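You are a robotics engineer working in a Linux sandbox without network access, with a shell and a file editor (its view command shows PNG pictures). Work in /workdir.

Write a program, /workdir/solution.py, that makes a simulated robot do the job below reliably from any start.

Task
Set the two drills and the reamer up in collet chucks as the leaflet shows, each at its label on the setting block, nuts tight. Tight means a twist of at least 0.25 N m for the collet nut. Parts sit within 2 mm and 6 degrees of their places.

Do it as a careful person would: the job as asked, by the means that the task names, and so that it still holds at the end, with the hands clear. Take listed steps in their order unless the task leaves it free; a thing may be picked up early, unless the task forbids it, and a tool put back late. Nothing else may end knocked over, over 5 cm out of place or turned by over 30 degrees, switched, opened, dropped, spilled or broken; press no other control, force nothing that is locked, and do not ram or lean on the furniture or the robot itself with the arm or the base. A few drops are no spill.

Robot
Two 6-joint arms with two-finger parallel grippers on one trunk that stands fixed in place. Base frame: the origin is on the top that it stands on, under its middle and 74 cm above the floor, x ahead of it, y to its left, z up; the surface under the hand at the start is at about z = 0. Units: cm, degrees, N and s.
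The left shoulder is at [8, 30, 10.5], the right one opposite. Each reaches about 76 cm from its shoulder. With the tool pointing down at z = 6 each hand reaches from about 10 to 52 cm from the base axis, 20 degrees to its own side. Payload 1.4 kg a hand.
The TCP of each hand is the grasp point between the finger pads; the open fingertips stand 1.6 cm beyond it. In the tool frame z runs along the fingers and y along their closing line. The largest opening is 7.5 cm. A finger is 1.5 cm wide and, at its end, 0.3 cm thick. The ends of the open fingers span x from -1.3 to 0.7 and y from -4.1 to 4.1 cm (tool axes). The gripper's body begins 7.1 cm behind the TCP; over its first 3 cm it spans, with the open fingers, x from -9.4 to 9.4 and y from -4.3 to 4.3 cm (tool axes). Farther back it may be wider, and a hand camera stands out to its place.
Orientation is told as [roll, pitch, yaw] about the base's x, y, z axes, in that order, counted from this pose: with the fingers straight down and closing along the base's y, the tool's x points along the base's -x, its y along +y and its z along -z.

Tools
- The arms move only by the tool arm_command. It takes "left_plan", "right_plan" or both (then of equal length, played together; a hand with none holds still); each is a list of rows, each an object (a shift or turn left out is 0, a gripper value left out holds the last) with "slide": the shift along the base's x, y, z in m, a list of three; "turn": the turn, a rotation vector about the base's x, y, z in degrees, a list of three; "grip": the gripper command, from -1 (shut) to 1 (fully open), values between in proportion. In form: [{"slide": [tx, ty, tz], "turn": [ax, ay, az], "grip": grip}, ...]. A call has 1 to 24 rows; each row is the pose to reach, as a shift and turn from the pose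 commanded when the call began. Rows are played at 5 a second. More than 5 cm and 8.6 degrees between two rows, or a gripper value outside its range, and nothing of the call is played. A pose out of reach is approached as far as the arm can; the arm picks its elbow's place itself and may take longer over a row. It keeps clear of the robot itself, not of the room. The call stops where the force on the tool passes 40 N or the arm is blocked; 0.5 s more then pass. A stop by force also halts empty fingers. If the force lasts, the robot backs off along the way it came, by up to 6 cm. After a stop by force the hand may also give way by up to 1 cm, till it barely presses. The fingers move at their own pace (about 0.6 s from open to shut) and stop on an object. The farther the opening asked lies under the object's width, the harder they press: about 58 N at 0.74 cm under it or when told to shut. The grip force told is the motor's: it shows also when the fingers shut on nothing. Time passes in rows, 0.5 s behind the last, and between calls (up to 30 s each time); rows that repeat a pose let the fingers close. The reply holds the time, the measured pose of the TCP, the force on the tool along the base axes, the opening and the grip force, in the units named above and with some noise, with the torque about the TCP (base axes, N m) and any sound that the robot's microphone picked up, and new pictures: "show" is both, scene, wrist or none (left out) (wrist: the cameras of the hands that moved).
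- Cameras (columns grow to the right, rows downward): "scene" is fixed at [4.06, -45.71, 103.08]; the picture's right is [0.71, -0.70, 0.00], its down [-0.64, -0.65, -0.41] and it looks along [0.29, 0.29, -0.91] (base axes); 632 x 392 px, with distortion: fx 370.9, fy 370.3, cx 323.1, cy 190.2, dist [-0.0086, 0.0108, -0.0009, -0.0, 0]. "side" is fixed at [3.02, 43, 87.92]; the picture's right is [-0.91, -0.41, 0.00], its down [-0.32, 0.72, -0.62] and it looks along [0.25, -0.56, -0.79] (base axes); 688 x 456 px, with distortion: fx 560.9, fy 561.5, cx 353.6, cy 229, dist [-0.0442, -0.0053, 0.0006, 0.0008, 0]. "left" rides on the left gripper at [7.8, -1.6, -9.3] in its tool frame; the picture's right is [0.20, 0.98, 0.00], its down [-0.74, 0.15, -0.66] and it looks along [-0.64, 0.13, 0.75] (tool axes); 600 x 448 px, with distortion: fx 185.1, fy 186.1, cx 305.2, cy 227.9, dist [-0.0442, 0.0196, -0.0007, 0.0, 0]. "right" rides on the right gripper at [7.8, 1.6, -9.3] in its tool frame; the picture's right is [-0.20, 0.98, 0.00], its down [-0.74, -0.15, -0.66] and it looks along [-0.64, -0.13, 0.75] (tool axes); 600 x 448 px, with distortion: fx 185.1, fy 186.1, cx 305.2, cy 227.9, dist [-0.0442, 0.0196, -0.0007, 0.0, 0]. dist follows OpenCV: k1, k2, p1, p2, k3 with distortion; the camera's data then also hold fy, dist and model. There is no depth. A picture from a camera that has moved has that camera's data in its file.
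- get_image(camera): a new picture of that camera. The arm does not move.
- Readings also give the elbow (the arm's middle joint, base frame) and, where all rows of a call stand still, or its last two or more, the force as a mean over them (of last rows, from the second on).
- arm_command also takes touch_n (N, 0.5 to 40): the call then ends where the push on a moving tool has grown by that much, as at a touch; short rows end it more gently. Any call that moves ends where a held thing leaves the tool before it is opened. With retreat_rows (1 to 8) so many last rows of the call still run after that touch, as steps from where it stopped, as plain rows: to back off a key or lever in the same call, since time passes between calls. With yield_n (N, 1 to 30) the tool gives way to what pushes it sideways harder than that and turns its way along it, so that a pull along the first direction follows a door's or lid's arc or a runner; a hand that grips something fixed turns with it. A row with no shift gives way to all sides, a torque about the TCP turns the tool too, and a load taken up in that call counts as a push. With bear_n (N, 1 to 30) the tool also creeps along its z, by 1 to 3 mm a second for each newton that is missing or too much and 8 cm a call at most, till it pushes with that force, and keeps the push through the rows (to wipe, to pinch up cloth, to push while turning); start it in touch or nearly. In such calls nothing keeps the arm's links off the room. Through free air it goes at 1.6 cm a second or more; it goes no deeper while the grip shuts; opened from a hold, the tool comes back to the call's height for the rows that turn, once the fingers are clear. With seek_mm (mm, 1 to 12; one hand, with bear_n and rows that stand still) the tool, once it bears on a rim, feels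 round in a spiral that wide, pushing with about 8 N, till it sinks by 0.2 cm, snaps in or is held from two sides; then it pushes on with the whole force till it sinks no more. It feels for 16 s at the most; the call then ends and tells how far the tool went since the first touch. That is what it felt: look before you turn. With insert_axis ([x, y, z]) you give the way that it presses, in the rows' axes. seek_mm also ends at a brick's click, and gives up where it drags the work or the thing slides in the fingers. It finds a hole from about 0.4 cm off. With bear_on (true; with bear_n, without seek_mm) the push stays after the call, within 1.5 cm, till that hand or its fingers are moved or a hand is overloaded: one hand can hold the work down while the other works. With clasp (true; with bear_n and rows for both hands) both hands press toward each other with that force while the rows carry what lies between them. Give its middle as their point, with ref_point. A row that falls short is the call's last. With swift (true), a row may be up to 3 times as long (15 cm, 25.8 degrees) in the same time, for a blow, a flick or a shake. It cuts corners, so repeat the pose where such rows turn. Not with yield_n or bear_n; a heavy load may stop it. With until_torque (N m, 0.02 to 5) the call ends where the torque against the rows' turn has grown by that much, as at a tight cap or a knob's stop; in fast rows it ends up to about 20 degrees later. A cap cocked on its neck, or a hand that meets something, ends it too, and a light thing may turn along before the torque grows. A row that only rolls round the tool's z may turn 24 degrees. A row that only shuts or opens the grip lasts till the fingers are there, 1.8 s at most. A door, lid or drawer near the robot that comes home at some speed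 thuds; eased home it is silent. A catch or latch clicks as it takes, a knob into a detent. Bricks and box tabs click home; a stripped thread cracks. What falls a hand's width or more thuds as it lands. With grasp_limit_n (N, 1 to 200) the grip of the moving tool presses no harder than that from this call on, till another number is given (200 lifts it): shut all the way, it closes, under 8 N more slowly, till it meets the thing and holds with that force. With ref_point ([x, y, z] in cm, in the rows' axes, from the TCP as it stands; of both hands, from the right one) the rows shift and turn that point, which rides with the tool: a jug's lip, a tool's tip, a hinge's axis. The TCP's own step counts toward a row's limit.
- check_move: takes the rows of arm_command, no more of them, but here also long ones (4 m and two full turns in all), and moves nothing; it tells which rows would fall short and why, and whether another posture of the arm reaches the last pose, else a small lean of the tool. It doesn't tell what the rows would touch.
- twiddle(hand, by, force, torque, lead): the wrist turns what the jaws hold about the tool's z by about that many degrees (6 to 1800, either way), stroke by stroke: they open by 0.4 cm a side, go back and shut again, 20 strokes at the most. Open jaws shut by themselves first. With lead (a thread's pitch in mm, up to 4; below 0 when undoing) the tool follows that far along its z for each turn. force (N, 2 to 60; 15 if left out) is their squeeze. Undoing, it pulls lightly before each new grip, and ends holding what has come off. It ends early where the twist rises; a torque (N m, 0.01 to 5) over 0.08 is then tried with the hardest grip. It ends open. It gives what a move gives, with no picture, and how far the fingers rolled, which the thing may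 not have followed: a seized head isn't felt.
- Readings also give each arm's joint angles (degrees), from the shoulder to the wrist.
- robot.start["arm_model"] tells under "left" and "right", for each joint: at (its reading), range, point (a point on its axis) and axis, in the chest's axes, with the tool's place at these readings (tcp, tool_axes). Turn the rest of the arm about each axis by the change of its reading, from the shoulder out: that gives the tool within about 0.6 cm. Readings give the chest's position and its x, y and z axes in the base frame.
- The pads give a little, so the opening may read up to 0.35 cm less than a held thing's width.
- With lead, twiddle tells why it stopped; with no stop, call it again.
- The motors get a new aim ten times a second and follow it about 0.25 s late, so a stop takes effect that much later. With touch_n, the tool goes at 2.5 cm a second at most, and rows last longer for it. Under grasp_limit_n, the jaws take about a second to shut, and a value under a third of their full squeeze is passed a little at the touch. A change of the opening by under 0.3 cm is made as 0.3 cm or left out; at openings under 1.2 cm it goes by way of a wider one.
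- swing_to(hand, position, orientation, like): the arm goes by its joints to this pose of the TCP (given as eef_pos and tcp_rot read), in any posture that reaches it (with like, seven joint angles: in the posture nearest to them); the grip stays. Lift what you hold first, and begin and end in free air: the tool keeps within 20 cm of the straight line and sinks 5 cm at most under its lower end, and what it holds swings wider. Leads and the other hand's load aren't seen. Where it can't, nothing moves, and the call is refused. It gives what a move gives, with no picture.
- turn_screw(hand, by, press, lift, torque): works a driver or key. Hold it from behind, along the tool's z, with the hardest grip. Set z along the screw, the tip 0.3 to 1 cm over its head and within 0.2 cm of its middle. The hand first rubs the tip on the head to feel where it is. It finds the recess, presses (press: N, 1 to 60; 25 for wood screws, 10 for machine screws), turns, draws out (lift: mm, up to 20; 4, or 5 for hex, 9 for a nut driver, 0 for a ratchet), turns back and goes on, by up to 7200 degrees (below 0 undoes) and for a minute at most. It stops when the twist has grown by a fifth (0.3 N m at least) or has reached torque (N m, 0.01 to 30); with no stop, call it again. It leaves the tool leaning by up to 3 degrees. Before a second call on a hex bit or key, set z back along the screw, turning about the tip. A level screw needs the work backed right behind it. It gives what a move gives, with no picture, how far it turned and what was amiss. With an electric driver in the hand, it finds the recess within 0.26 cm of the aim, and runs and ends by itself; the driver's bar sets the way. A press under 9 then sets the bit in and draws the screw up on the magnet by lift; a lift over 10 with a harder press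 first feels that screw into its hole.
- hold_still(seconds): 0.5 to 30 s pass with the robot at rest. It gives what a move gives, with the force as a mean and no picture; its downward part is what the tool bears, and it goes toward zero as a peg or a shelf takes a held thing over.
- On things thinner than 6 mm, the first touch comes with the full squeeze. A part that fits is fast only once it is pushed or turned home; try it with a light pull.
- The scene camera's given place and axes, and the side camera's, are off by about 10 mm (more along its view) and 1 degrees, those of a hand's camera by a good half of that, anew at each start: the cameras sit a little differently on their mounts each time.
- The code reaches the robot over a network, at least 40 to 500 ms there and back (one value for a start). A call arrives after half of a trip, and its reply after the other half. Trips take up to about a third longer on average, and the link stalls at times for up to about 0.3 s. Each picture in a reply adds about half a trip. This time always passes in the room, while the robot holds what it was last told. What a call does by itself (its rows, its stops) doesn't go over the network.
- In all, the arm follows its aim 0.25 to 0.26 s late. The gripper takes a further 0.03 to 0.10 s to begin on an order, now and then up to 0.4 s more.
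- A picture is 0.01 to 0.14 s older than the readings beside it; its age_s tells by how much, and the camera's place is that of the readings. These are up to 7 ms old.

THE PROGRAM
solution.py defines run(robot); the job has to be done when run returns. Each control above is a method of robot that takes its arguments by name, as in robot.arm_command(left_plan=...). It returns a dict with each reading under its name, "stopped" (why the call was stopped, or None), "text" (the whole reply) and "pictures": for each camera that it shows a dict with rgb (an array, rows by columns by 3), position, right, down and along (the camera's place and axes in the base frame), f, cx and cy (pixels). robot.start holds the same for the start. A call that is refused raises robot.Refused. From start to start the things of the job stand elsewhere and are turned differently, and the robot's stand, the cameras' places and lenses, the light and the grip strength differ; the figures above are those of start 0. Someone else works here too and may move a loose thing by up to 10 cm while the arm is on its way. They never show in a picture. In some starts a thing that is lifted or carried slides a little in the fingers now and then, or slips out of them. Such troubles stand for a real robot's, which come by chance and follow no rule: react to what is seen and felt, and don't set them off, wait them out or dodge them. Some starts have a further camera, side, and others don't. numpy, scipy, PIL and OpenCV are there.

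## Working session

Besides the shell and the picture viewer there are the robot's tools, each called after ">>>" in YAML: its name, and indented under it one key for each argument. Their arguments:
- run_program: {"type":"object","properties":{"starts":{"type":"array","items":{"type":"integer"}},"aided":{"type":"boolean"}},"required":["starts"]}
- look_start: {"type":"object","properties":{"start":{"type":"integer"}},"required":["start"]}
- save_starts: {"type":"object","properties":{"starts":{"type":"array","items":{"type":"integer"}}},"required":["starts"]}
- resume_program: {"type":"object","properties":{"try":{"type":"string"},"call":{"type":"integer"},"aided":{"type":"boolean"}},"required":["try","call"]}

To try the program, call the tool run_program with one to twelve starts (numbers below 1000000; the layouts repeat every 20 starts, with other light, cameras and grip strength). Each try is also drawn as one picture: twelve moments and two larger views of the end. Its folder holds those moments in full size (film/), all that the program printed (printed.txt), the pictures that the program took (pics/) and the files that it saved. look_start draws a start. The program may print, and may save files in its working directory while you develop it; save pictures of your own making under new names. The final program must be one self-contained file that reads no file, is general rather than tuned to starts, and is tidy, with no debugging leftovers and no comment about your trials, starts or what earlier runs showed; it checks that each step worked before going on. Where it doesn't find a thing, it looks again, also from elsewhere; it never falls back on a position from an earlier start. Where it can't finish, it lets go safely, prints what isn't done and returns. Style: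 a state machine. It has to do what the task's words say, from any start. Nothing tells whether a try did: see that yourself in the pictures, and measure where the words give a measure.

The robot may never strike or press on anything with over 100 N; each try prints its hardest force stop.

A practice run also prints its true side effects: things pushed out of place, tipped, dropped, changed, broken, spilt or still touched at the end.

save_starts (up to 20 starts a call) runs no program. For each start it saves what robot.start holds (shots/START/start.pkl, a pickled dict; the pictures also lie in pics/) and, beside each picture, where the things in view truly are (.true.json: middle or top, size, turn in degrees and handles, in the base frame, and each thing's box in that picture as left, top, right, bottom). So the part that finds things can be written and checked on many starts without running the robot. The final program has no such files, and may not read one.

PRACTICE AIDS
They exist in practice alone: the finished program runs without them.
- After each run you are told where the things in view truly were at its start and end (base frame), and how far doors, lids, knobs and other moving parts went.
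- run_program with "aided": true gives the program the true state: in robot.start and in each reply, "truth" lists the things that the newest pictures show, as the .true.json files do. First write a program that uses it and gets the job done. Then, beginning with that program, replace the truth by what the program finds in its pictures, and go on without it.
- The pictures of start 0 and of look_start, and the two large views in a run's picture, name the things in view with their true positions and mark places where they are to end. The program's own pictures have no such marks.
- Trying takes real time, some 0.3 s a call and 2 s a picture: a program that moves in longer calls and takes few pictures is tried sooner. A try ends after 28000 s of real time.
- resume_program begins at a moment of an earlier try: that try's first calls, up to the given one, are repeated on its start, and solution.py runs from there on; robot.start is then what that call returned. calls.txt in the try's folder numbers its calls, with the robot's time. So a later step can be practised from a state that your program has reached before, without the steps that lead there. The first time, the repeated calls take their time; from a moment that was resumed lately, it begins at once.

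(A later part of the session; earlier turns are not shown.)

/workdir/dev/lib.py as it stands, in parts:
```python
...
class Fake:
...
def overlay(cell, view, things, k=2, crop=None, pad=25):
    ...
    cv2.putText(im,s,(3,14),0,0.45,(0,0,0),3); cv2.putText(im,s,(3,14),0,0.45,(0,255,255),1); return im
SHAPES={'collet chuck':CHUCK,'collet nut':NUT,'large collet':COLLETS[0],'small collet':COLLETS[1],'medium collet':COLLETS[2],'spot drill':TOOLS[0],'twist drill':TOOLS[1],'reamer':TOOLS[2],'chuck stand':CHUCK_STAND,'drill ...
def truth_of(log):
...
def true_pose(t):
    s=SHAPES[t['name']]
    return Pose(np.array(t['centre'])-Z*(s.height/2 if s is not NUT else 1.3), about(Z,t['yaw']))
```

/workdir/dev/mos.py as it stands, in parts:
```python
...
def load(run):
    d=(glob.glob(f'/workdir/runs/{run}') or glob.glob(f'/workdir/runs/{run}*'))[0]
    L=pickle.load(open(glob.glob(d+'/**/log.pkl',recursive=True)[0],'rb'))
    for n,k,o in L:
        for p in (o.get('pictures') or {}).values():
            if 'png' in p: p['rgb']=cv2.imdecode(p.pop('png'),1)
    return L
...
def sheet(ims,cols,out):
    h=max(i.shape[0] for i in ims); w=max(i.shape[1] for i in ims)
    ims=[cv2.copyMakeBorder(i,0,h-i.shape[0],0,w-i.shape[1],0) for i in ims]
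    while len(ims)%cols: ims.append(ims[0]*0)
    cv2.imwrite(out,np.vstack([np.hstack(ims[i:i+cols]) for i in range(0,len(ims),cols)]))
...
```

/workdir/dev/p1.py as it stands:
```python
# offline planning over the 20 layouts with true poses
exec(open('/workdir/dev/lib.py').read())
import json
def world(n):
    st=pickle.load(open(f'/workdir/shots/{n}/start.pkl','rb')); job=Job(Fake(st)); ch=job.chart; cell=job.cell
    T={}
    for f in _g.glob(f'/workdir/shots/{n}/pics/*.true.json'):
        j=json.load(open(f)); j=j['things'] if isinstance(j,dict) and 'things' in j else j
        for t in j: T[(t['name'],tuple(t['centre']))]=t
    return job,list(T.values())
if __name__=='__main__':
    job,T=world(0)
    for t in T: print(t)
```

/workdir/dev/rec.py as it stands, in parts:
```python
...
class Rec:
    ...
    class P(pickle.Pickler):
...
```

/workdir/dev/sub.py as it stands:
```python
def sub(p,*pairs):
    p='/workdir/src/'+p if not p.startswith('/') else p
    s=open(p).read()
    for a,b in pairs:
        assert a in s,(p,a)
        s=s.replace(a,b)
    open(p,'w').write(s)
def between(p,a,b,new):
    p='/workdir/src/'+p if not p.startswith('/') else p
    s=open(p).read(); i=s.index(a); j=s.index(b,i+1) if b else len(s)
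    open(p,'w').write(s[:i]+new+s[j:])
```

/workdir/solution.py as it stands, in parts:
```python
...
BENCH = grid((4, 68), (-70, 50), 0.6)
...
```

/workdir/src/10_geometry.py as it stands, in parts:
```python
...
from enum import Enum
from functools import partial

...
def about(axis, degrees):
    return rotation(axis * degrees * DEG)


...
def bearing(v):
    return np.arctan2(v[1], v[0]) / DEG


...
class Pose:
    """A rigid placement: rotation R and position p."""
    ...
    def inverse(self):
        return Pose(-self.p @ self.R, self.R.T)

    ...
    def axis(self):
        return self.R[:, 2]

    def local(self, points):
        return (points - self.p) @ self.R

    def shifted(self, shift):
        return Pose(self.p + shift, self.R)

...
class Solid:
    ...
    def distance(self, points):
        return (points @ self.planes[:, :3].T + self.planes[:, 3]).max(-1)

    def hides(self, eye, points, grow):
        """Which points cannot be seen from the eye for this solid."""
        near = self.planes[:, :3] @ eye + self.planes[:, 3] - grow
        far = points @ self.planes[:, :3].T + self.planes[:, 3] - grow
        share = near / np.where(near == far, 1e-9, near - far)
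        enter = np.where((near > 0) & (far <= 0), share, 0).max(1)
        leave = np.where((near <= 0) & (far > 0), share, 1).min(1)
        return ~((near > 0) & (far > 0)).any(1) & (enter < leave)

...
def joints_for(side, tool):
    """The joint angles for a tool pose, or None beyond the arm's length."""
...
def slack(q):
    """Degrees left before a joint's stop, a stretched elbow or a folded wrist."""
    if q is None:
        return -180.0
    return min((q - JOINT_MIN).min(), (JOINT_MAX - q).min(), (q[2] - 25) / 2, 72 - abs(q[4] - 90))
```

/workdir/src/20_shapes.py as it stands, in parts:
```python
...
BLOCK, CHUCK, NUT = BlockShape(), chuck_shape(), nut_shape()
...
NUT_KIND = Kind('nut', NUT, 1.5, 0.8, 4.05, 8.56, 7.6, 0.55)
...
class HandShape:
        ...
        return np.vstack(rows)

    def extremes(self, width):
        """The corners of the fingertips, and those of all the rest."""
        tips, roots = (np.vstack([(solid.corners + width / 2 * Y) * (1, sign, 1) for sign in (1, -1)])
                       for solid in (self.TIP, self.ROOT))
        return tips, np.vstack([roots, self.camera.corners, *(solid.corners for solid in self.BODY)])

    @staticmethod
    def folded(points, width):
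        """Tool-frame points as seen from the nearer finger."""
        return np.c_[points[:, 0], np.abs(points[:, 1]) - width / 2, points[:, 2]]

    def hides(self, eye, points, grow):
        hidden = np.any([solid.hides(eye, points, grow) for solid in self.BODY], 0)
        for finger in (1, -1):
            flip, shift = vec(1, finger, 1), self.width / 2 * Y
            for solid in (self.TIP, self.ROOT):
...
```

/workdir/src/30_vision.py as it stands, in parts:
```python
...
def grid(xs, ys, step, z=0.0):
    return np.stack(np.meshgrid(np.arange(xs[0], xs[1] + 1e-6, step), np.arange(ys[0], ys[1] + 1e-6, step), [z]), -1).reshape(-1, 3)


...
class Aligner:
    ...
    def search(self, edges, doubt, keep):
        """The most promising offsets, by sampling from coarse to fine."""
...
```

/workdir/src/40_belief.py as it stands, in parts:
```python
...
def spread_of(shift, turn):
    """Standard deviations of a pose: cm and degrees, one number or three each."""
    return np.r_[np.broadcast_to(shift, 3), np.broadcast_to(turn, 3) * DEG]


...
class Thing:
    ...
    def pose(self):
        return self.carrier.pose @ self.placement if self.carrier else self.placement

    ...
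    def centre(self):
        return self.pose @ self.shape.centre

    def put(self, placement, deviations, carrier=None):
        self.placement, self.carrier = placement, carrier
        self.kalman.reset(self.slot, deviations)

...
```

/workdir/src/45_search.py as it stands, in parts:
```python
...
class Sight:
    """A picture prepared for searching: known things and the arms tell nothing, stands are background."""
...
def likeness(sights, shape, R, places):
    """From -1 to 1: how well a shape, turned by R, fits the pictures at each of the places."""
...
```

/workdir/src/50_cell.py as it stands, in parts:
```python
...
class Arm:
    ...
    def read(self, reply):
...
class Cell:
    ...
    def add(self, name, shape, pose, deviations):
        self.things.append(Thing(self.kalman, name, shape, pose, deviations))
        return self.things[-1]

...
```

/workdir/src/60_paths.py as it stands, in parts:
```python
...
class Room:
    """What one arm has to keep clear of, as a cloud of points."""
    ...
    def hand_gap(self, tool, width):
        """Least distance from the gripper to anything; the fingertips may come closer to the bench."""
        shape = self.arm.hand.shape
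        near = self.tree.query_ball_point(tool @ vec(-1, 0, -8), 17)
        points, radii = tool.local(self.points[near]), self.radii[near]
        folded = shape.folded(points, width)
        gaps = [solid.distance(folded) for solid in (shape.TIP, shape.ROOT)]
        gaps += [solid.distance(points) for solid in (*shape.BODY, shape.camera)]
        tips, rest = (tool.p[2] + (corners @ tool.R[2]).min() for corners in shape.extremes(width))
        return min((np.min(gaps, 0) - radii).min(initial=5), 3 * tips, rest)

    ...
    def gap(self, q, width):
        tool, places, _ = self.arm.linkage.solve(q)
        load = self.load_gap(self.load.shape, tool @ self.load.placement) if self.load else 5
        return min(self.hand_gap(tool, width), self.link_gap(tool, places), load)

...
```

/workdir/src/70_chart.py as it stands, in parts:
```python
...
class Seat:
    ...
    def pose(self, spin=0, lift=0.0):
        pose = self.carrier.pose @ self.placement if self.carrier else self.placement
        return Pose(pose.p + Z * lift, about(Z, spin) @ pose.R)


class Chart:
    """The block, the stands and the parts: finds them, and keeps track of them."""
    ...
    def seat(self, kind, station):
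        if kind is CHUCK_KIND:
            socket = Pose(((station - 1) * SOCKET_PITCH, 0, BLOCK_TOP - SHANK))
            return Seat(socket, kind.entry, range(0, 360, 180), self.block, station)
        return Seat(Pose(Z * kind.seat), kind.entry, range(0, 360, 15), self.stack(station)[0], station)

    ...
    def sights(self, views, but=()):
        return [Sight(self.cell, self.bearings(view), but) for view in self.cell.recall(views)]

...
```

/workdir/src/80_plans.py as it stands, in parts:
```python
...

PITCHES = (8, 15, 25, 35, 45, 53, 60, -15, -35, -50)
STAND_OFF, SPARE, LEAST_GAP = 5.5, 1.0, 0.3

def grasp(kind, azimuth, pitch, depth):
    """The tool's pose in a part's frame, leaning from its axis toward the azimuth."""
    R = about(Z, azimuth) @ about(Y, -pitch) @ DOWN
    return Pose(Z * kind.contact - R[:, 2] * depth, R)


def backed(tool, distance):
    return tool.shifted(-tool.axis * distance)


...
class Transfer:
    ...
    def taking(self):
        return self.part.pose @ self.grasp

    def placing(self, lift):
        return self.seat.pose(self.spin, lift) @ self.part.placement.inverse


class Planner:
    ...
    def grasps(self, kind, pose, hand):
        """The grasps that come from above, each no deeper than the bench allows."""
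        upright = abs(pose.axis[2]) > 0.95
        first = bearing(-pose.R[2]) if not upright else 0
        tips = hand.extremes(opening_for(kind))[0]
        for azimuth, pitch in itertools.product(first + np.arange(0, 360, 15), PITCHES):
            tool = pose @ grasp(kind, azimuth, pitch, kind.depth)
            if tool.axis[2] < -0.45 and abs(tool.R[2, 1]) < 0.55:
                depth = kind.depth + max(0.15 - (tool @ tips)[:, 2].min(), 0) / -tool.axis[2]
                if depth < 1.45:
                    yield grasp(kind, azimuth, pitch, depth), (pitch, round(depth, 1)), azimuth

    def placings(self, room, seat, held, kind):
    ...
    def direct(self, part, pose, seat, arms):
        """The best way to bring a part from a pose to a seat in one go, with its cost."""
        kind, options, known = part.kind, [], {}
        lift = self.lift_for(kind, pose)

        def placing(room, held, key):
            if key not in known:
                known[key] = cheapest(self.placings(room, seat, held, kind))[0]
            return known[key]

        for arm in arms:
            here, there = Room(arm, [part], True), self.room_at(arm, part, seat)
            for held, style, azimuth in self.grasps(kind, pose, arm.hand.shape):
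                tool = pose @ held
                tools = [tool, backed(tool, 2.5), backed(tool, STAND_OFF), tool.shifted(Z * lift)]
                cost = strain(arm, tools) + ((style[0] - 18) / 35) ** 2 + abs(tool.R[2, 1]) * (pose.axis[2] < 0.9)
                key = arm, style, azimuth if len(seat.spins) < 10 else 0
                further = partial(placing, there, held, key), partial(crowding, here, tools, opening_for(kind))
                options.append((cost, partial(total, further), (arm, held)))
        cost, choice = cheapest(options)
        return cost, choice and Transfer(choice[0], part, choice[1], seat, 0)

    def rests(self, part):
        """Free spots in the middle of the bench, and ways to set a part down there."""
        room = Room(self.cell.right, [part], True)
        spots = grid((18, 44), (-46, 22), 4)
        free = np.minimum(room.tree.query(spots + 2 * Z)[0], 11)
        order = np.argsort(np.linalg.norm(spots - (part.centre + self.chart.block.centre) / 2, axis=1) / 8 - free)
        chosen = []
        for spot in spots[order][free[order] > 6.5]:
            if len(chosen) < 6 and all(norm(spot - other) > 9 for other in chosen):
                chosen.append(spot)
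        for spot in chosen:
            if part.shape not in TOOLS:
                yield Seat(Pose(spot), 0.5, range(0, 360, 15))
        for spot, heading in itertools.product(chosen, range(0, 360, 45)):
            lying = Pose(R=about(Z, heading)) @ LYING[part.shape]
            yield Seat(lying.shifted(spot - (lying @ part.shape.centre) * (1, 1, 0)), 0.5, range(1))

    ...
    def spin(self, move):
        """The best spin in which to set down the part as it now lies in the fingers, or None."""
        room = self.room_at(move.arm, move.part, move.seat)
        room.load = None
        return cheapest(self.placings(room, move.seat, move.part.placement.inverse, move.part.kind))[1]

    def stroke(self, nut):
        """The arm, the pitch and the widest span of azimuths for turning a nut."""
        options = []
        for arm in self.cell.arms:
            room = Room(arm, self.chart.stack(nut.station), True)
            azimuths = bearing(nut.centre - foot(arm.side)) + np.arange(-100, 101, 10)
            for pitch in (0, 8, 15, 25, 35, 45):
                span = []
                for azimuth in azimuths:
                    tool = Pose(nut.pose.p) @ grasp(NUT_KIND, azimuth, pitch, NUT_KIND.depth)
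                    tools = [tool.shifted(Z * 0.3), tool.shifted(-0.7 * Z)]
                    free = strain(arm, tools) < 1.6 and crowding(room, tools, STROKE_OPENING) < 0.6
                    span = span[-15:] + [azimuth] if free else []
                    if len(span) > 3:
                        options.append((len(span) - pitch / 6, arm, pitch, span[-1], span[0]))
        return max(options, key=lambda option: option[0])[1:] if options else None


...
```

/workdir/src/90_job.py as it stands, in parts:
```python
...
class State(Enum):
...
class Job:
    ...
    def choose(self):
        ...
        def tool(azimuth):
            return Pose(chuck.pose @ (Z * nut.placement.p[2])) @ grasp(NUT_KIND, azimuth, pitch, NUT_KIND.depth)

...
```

```bash
cd /workdir; cat > dev/p0.py <<'E'
exec(open('/workdir/dev/p1.py').read().split("if __name__")[0])
W={}
for n in range(20):
    job,T=world(n); cell=job.cell
    views=[cell.views[c] for c in ('scene','side') if c in cell.views]
    s,bp=max((search([Sight(cell,v)],BLOCK,BENCH)[0] for v in views),key=lambda x:x[0])
    block=cell.add('block',BLOCK,bp,spread_of((1.5,1.5,.02),(.02,.02,3))); job.chart.block=block
    out=[]
    for t in T:
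        if 'stand' in t['name']:
            th=cell.add(t['name'],SHAPES[t['name']],true_pose(t),spread_of(.02,.1)); setattr(job.chart,'chuck_stand' if 'chuck' in t['name'] else 'tool_stand',th)
    S=job.chart.sights(list(cell.views.values())); S=job.chart.sights(list(cell.views.values()))
    for t in T:
        if t['name'] not in SHAPES: continue
        p=true_pose(t); sh=SHAPES[t['name']]
        if t['tilt']>45:
            opts=[]
            for y in range(0,360,6):
                R=about(Z,y)@about(X,t['tilt']); P=Pose(np.array(t['centre'])-R@sh.centre,R)
                opts.append((likeness(S,sh,R,P.p+grid((-.5,.5),(-.5,.5),.5)).max(),y,P))
            sc,y,p=max(opts,key=lambda o:o[0]); print(' lying',n,t['name'],t['centre'],t['yaw'],t['tilt'],'nose',round(bearing(p.axis)),round(sc,2))
        out.append((t['name'],p.p,p.R))
    out.append(('block',block.pose.p,block.pose.R)); W[n]=out
    print(n,round(s,2),block.pose.p,round(bearing(block.pose.R[:,0])),len(out))
pickle.dump(W,open('/workdir/dev/worlds.pkl','wb'))
E
time python3 dev/p0.py
```

```text
 lying 0 collet chuck [52.5, 0.5, 2.4] 78.0 90 nose -6 0.54
 lying 0 collet chuck [37.5, -6.8, 2.4] 38.0 70 nose -108 0.64
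0 0.63 [ 30.94 -18.    -0.01] -90 15
1 0.71 [ 30.93 -17.99  -0.01] -90 15
2 0.6 [ 41.73 -19.12   0.01] -45 16
 lying 3 collet chuck [25.0, 3.0, 2.1] -96.0 90 nose 168 0.55
3 0.74 [ 30.96 -28.02  -0.01] -90 16Traceback (most recent call last):
  File "/workdir/dev/p0.py", line 6, in <module>
    s,bp=max((search([Sight(cell,v)],BLOCK,BENCH)[0] for v in views),key=lambda x:x[0])
         ~~~^^^^^^^^^^^^^^^^^^^^^^^^^^^^^^^^^^^^^^^^^^^^^^^^^^^^^^^^^^^^^^^^^^^^^^^^^^^
  File "/workdir/dev/p0.py", line 6, in <genexpr>
    s,bp=max((search([Sight(cell,v)],BLOCK,BENCH)[0] for v in views),key=lambda x:x[0])
              ~~~~~~~~~~~~~~~~~~~~~~~~~~~~~~~~~~~^^^
IndexError: list index out of range

real	0m7.740s
user	0m7.334s
sys	0m0.460s
```

```bash
cd /workdir; sed -i 's/s,bp=max((search(\[Sight(cell,v)\],BLOCK,BENCH)\[0\] for v in views)/s,bp=max((x for v in cell.views.values() for x in search([Sight(cell,v)],BLOCK,BENCH))/' dev/p0.py; python3 dev/p0.py | tail -n +7
cat > dev/p2.py <<'E'
exec(open('/workdir/dev/lib.py').read())
W=pickle.load(open('/workdir/dev/worlds.pkl','rb'))
def build(n):
    st=pickle.load(open(f'/workdir/shots/{n}/start.pkl','rb')); job=Job(Fake(st)); ch=job.chart; cell=job.cell
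    for name,p,R in W[n]:
        key={'block':'block','chuck stand':'chuck_stand','drill stand':'tool_stand','leaflet':'leaflet'}.get(name)
        if key: setattr(ch,key,cell.add(key,SHAPES.get(name,BLOCK),Pose(p,R),np.zeros(6)))
        else:
            part=[q for q in ch.parts if q.shape is SHAPES[name] and q not in cell.things][0]; part.put(Pose(p,R),np.zeros(6)); cell.things.append(part)
    return job
def describe(m):
    arm=m.arm; a=m.taking(); q=arm.linkage.joints_for(a); pl=m.job.planner
    m.part.put(m.grasp.inverse,np.zeros(6),arm.linkage); arm.held=m.part; m.spin=pl.spin(m)
    b=m.placing(0); q2=arm.linkage.joints_for(b)
    pitch=np.degrees(np.arcsin(-m.grasp.R[2,0]))
    arm.held=None; m.part.put(m.seat.pose(m.spin),np.zeros(6)); m.part.station=m.seat.station
    if m.seat.carrier: m.part.put(m.seat.carrier.pose.inverse@m.part.pose,np.zeros(6),m.seat.carrier)
    return '%s%s %s%.0f(%.0f,%.0f)'%(m.part.name[:2],'R' if m.seat.station is None else m.seat.station,arm.name[0],pitch,slack(q),slack(q2))
if __name__=='__main__':
  for n in map(int,sys.argv[1:]):
    job=build(n); out=[]; t0=time.time()
    for i in range(22):
        try: s=job.choose()
        except Setback as e: out.append('FAIL '+str(e)); break
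        if s is State.FINISH: break
        if s is State.TIGHTEN:
            p=job.planner.stroke(job.nut); out.append('T(%s%d,%d)'%(p[0].name[0],p[1],p[2]-p[3]) if p else 'TFAIL'); job.nut.tight=True
        else: job.move.job=job; out.append(describe(job.move))
    print(n,'%.0fs'%(time.time()-t0),' '.join(out),flush=True)
E
python3 dev/p2.py 0 1 2 3 4 5 6 7 8 9 > /tmp/a & python3 dev/p2.py 10 11 12 13 14 15 16 17 18 19 > /tmp/b; wait; cat /tmp/a /tmp/b
```

```text
3 0.74 [ 30.96 -28.02  -0.01] -90 16
4 0.59 [ 30.98 -18.06   0.  ] -90 16
 lying 5 collet chuck [21.6, 4.9, 2.1] 85.0 90 nose 174 0.61
5 0.68 [ 26.01 -23.02  -0.02] -90 16
6 0.48 [ 31.01 -27.95   0.  ] -90 16
 lying 7 collet chuck [32.7, 6.9, 2.4] -116.0 90 nose 150 0.63
7 0.64 [ 30.91 -28.02  -0.  ] -90 16
8 0.69 [ 30.94 -18.05   0.  ] -90 15
9 0.71 [ 25.99 -22.98  -0.02] -90 16
10 0.72 [ 30.99 -17.98  -0.02] -90 16
11 0.52 [ 30.99 -17.96  -0.  ] -90 16
12 0.53 [ 30.98 -17.99   0.  ] -90 16
 lying 13 collet chuck [53.8, 11.2, 2.1] 90.0 90 nose 0 0.65
13 0.64 [ 30.98 -18.    -0.02] -90 15
14 0.64 [30.95 -7.95 -0.01] -90 16
 lying 15 collet chuck [52.2, 9.1, 2.4] 76.0 90 nose -18 0.5
15 0.66 [ 31.   -17.99  -0.  ] -90 16
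16 0.7 [30.99 -7.97 -0.01] -90 16
 lying 17 large collet [25.4, -48.0, 1.1] -138.0 81 nose 168 0.67
17 0.65 [ 25.97 -17.99  -0.  ] -90 16
18 0.65 [ 31.05 -18.02  -0.03] -90 16
19 0.63 [ 30.97 -18.13  -0.01] -90 16
0 13s ch2 l53(26,19) FAIL no chuck is within reach
1 5s ch2 r25(22,44) ch1 l35(40,19) ch0 l25(26,22) me2 r15(35,29) sm1 r25(44,40) la0 r25(36,41) re2 r25(36,34) tw1 r25(41,35) sp0 r25(30,37) nu2 r25(42,37) T(r0,130) nu1 r25(29,39) T(r15,130) nu0 r25(18,41) T(r0,150)
2 5s ch2 r25(37,32) ch1 r25(16,40) ch0 r25(19,42) me2 r25(27,31) sm1 r25(17,37) la0 r25(13,41) re2 r45(13,42) tw1 r35(15,41) sp0 r60(18,34) nu2 r25(41,31) T(r8,100) nu1 r25(24,37) T(r15,120) nu0 r25(34,41) T(r15,150)
3 14s ch2 r25(28,44) ch1 r35(18,37) chR r-50(30,15) ch0 r25(28,45) me2 r8(37,22) sm1 r25(48,38) la0 r25(45,39) re2 r25(28,34) tw1 r25(31,34) sp0 r25(23,35) nu2 r25(40,38) T(r0,150) nu1 r25(25,37) T(r15,130) nu0 r25(44,39) T(r0,150)
4 5s ch2 r25(28,44) ch1 r25(19,44) ch0 l25(38,22) me2 r25(28,38) sm1 r25(42,40) la0 r15(34,29) re2 r25(43,34) tw1 r25(46,35) sp0 r25(39,37) nu2 r25(42,37) T(r0,130) nu1 r25(24,39) T(r15,130) nu0 r25(17,40) T(r0,150)
5 5s ch2 r15(32,27) ch1 l45(36,25) FAIL no chuck is within reach
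6 6s ch2 r25(20,44) ch1 r25(21,42) ch0 r35(20,40) me2 r15(28,29) sm1 r25(46,38) la0 r25(44,39) re2 r25(32,34) tw1 r25(33,34) sp0 r25(30,35) nu2 r25(38,38) T(r0,150) nu1 r25(24,37) T(r15,130) nu0 r25(48,39) T(r0,150)
7 5s ch2 r25(32,41) ch1 r45(17,28) ch0 l-50(33,12) me2 r15(27,29) sm1 r25(28,38) la0 r25(43,39) re2 r25(34,34) tw1 r25(38,34) sp0 r25(28,35) nu2 r25(48,38) T(r0,150) nu1 r25(47,37) T(r15,130) nu0 r25(34,38) T(r0,150)
8 6s ch2 r15(27,32) ch1 r35(24,42) ch0 l35(16,31) me2 r15(39,29) sm1 r25(33,40) la0 r25(44,41) re2 r25(36,34) tw1 r25(37,35) sp0 r25(34,37) nu2 r25(49,37) T(r0,130) nu1 r25(32,39) T(r15,130) nu0 r35(17,47) T(r0,150)
9 7s ch2 r25(22,39) ch1 r25(33,40) ch0 l25(38,20) me2 r15(43,26) sm1 r25(35,34) la0 r25(42,38) re2 r25(42,29) tw1 r25(45,30) sp0 r25(37,34) nu2 r25(26,32) T(r0,140) nu1 r25(49,33) T(r15,120) nu0 l35(49,28) T(r0,150)
10 6s ch2 r15(24,32) ch1 l35(37,20) ch0 l25(39,25) me2 r25(28,38) sm1 r25(38,40) la0 r25(42,41) re2 r25(40,34) tw1 r25(41,35) sp0 r25(38,37) nu2 r25(44,37) T(r0,130) nu1 r25(47,39) T(r15,130) nu0 r35(25,47) T(r0,150)
11 6s ch2 r25(35,44) ch1 r15(24,34) ch0 l25(39,22) me2 r15(31,29) sm1 r25(47,40) la0 r25(38,41) re2 r25(41,34) tw1 r25(45,35) sp0 r25(37,37) nu2 r25(49,37) T(r0,130) nu1 r25(24,39) T(r15,130) nu0 r25(33,41) T(r0,150)
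12 5s ch2 r25(28,42) ch1 l35(26,20) ch0 l25(37,25) me2 r15(33,29) sm1 r25(44,40) la0 r25(42,41) re2 r25(42,34) tw1 r25(47,35) sp0 r25(35,37) nu2 r25(35,37) T(r0,130) nu1 r25(43,39) T(r15,130) nu0 r35(21,48) T(r0,150)
13 3s ch2 r25(31,44) ch1 r25(23,46) FAIL no chuck is within reach
14 6s ch2 r35(27,45) ch1 l25(42,25) ch0 l15(34,27) me2 r15(32,30) sm1 r25(28,41) la0 r25(40,35) re2 r25(45,36) tw1 r25(47,37) sp0 r25(41,32) nu2 r25(14,39) T(r15,150) nu1 l25(22,25) T(r15,120) nu0 l35(22,42) T(l15,150)
15 2s ch2 r25(27,42) ch1 l35(35,20) FAIL no chuck is within reach
16 6s ch2 l35(47,23) ch1 l25(29,26) ch0 l25(27,37) me2 r15(30,30) sm1 r25(31,41) la0 r15(33,25) re2 r25(38,36) tw1 r25(40,37) sp0 r25(35,32) nu2 r25(45,40) T(r8,150) nu1 r25(31,39) T(r15,120) nu0 l25(30,35) T(l15,150)
17 6s ch2 r25(30,37) ch1 l35(40,25) ch0 l25(27,29) me2 r15(34,26) sm1 r25(49,37) la0 r-50(31,22) re2 r25(42,29) tw1 r25(44,32) sp0 r25(38,36) nu2 r25(48,32) T(r0,130) nu1 r25(32,35) T(r15,120) nu0 l25(23,27) T(r0,150)
18 5s ch2 r25(18,34) ch1 l35(47,19) ch0 l25(23,22) me2 r8(27,22) sm1 r25(46,40) la0 r25(30,41) re2 r25(37,34) tw1 r25(43,36) sp0 r25(31,37) nu2 r25(38,37) T(r0,130) nu1 r25(28,39) T(r15,130) nu0 l35(21,31) T(r0,150)
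19 6s ch2 r25(31,44) ch1 r25(28,45) ch0 l25(43,23) me2 r15(27,29) sm1 r15(35,29) la0 r25(43,41) re2 r25(32,34) tw1 r25(36,35) sp0 r25(27,37) nu2 r25(32,37) T(r0,130) nu1 r25(26,39) T(r15,130) nu0 r35(23,47) T(r0,150)
```

```bash
cd /workdir; python3 - <<'E'
exec(open('/workdir/dev/sub.py').read())
sub('70_chart.py',("about(Z, spin) @ pose.R)\n\n\nclass Chart","pose.R @ about(Z, spin))\n\n\nclass Chart"))
sub('80_plans.py',("PITCHES = (8, 15, 25, 35, 45, 53, 60, -15, -35, -50)","PITCHES = (8, 15, 25, 35, 45, 53, 60, 75, 90, 105, 118, 128, 140, 155, 170, -15, -35, -50, -60, -75, -90, -110, -130)"),
("""def grasp(kind, azimuth, pitch, depth):""","""def grasp(height, azimuth, pitch, depth):"""),
("Pose(Z * kind.contact - R","Pose(Z * height - R"),
("grasp(NUT_KIND, azimuth","grasp(NUT_KIND.contact, azimuth"),
("((style[0] - 18) / 35) ** 2","min(abs(style[0] - 10) / 35, 1.5) ** 2"),
("0.5, range(1))","0.5, range(0, 360, 15))"),
("def backed(",'''@cache
def contact_for(kind, pitch, depth, hand):
    """The height at which to hold a part so that the fingers miss the rest of it, or None."""
    for height in kind.contact + np.arange(4) * 0.3:
        gaps = [hand.gaps(grasp(height, azimuth, pitch, depth).local(kind.shape.cloud), kind.width + 0.8).min()
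                for azimuth in (0, 45, 90)]
        if min(gaps) > 0.28:
            return height
    return None


def backed('''),
("""            tool = pose @ grasp(kind, azimuth, pitch, kind.depth)
""","""            tool = pose @ grasp(kind.contact, azimuth, pitch, kind.depth)
"""),
("""                depth = kind.depth + max(0.15 - (tool @ tips)[:, 2].min(), 0) / -tool.axis[2]
                if depth < 1.45:
                    yield grasp(kind, azimuth, pitch, depth), (pitch, round(depth, 1)), azimuth
""","""                depth = round(kind.depth + max(0.2 - (tool @ tips)[:, 2].min(), 0) / -tool.axis[2], 1)
                height = depth < 1.55 and contact_for(kind, pitch, depth, hand)
                if height:
                    yield grasp(height, azimuth, pitch, depth), (pitch, depth), azimuth
"""))
sub('90_job.py',("grasp(NUT_KIND, azimuth","grasp(NUT_KIND.contact, azimuth"))
sub('10_geometry.py',("import partial","import cache, partial"))
between('60_paths.py',"        points, radii = tool.local","        tips, rest","        gaps = shape.gaps(tool.local(self.points[near]), width) - self.radii[near]\n")
sub('60_paths.py',("(np.min(gaps, 0) - radii).min(initial=5), 3","gaps.min(initial=5), 3"))
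between('20_shapes.py','    @staticmethod\n    def folded','    def hides(self, eye, points, grow):\n        hidden = np.any','''    def gaps(self, points, width):
        """How far points given in the tool frame are from the gripper."""
        folded = np.c_[points[:, 0], np.abs(points[:, 1]) - width / 2, points[:, 2]]
        return np.min([solid.distance(folded) for solid in (self.TIP, self.ROOT)] +
                      [solid.distance(points) for solid in (*self.BODY, self.camera)], 0)

''')
E
sed -i 's/pitch=np.degrees(np.arcsin(-m.grasp.R\[2,0\]))/pitch=np.degrees(np.arctan2(-m.grasp.R[2,0],-m.grasp.R[2,2]))/; s/range(22)/range(int(os.environ.get("N",22)))/' dev/p2.py
export N=6; python3 dev/p2.py 0 3 5 7 > /tmp/a & python3 dev/p2.py 13 15 17 > /tmp/b; wait; cat /tmp/a /tmp/b
```

```text
0 32s ch2 l53(26,19) chR r105(12,33) ch1 r53(33,23) FAIL no chuck is within reach
3 2s ch2 r15(20,35) ch1 r35(18,37) ch0 l-60(47,10) me2 r8(37,22) sm1 r15(45,29) la0 r15(47,29)
5 28s ch2 r15(32,27) ch1 l45(36,25) chR r-75(42,6) ch0 r8(27,27) me2 r8(28,21) sm1 r15(47,27)
7 2s ch2 r15(21,34) ch1 r45(19,28) ch0 l-50(33,12) me2 r15(27,29) sm1 r15(18,29) la0 r15(47,29)
13 15s ch2 r15(22,35) ch1 r15(17,35) chR l105(13,21) ch0 r-50(12,22) me2 r15(39,29) sm1 r15(47,30)
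15 8s ch2 r15(23,32) ch1 l35(35,20) FAIL no chuck is within reach
17 2s ch2 r15(21,32) ch1 l35(40,25) ch0 l25(27,29) me2 r15(34,26) sm1 r15(43,28) la0 r-50(31,22)
```

```bash
cd /workdir; cat > dev/p3.py <<'E'
exec(open('/workdir/dev/p2.py').read().split("if __name__")[0])
ims=[]
for n in (0,15,13):
    job=build(n); cell=job.cell; part=max((p for p in job.chart.parts if abs(p.pose.axis[2])<.5),key=lambda p:p.centre[0])
    print(n,job.chart.leaflet.pose.p,bearing(job.chart.leaflet.pose.R[:,0]),job.chart.chuck_stand.pose.p)
    for arm in cell.arms:
        room=Room(arm,[part],True); res=[]
        for g,style,az in job.planner.grasps(part.kind,part.pose,arm.hand.shape):
            t=part.pose@g; q=arm.linkage.joints_for(t)
            s=min(slack(arm.linkage.joints_for(x)) for x in (t,backed(t,5.5),t.shifted(Z*2.5)))
            if s>0: res.append((round(room.gap(q,5.2),1),round(s),style[0],round(t.R[2,1],1)))
        print(' ',arm.name,[tuple(map(float,r)) for r in sorted(res)[::-1][:5]],len(res))
    v=cell.views['side' if 'side' in cell.views else 'scene']
    ims.append(overlay(cell,v,[part,job.chart.leaflet],400,part,50))
sheet(ims,3,'v/o.png')
E
python3 dev/p3.py
```

```text
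Traceback (most recent call last):
  File "/workdir/dev/p3.py", line 5, in <module>
    print(n,job.chart.leaflet.pose.p,bearing(job.chart.leaflet.pose.R[:,0]),job.chart.chuck_stand.pose.p)
            ^^^^^^^^^^^^^^^^^^^^^^
AttributeError: 'NoneType' object has no attribute 'pose'
```

View /workdir/v/o.png

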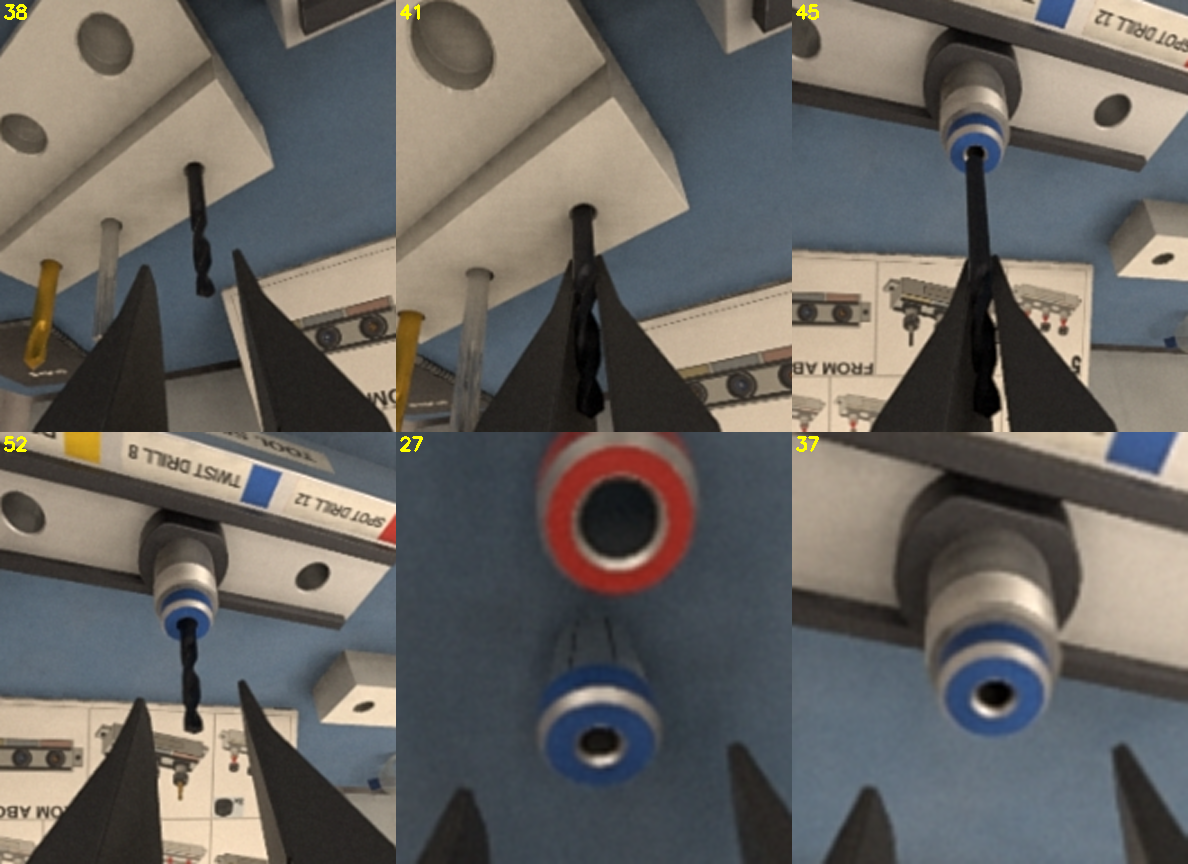

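```bash
cd /workdir && ls -la src dev && wc -l src/*
```

```text
dev:
total 400
drwxr-xr-x  2 agent agent   4096 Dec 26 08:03 .
drwxr-xr-x 10 agent agent   4096 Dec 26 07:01 ..
-rw-r--r--  1 agent agent   1312 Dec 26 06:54 a1.py
-rw-r--r--  1 agent agent   1024 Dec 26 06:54 a2.py
-rw-r--r--  1 agent agent   2399 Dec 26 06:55 a3.py
-rw-r--r--  1 agent agent   1935 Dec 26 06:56 a4.py
-rw-r--r--  1 agent agent  10411 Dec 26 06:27 ba.py
-rwxr-xr-x  1 agent agent    249 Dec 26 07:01 build.sh
-rw-r--r--  1 agent agent    785 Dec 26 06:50 c1.py
-rw-r--r--  1 agent agent    936 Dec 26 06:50 c2.py
-rw-r--r--  1 agent agent   1057 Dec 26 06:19 e1.py
-rw-r--r--  1 agent agent   4068 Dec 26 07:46 e10.py
-rw-r--r--  1 agent agent   1677 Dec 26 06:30 e2.py
-rw-r--r--  1 agent agent    353 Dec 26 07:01 e3.py
-rw-r--r--  1 agent agent   2967 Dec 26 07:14 e4.py
-rw-r--r--  1 agent agent    436 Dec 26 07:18 e5.py
-rw-r--r--  1 agent agent   2404 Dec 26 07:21 e6.py
-rw-r--r--  1 agent agent   2749 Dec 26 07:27 e7.py
-rw-r--r--  1 agent agent   3246 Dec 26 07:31 e8.py
-rw-r--r--  1 agent agent   2619 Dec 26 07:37 e9.py
-rw-r--r--  1 agent agent   1918 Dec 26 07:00 f1.py
-rw-r--r--  1 agent agent   2324 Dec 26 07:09 f2.py
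-rw-r--r--  1 agent agent   2087 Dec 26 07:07 f3.py
-rw-r--r--  1 agent agent   1835 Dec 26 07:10 f4.py
-rw-r--r--  1 agent agent    827 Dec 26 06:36 g1.pkl
-rw-r--r--  1 agent agent   4625 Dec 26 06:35 g1.py
-rw-r--r--  1 agent agent   2671 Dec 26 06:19 harness.py
-rw-r--r--  1 agent agent   2445 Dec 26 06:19 kin.py
-rw-r--r--  1 agent agent   2247 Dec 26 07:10 lib.py
-rw-r--r--  1 agent agent   1475 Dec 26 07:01 mos.py
-rw-r--r--  1 agent agent   1474 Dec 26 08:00 p0.py
-rw-r--r--  1 agent agent    552 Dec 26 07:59 p1.py
-rw-r--r--  1 agent agent   1837 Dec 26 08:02 p2.py
-rw-r--r--  1 agent agent    961 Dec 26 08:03 p3.py
-rw-r--r--  1 agent agent   2625 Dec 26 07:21 rec.py
-rw-r--r--  1 agent agent    385 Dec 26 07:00 sub.py
-rw-r--r--  1 agent agent   1359 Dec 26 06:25 t1.py
-rw-r--r--  1 agent agent   5307 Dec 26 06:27 t2.pkl
-rw-r--r--  1 agent agent   1031 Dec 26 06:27 t2.py
-rw-r--r--  1 agent agent   8448 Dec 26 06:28 t3.pkl
-rw-r--r--  1 agent agent   2048 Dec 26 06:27 t3.py
-rw-r--r--  1 agent agent    847 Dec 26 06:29 t4.py
-rw-r--r--  1 agent agent    461 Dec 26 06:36 t5.py
-rw-r--r--  1 agent agent 132971 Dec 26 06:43 t6.pkl
-rw-r--r--  1 agent agent   2865 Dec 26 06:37 t6.py
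-rw-r--r--  1 agent agent   1194 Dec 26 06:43 t7.py
-rw-r--r--  1 agent agent   1784 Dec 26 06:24 vis0.py
-rw-r--r--  1 agent agent  54888 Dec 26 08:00 worlds.pkl
-rw-r--r--  1 agent agent   2119 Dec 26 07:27 x.py

src:
total 112
drwxr-xr-x  2 agent agent  4096 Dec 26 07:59 .
drwxr-xr-x 10 agent agent  4096 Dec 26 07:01 ..
-rw-r--r--  1 agent agent  7159 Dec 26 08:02 10_geometry.py
-rw-r--r--  1 agent agent 16171 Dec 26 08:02 20_shapes.py
-rw-r--r--  1 agent agent 10490 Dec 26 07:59 30_vision.py
-rw-r--r--  1 agent agent  5370 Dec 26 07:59 40_belief.py
-rw-r--r--  1 agent agent  6959 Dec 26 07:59 45_search.py
-rw-r--r--  1 agent agent  8851 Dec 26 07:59 50_cell.py
-rw-r--r--  1 agent agent  5399 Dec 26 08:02 60_paths.py
-rw-r--r--  1 agent agent  7381 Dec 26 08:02 70_chart.py
-rw-r--r--  1 agent agent  9090 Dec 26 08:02 80_plans.py
-rw-r--r--  1 agent agent 10406 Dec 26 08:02 90_job.py
  218 src/10_geometry.py
  307 src/20_shapes.py
  192 src/30_vision.py
  134 src/40_belief.py
  136 src/45_search.py
  195 src/50_cell.py
  101 src/60_paths.py
  166 src/70_chart.py
  204 src/80_plans.py
  240 src/90_job.py
 1893 total
```

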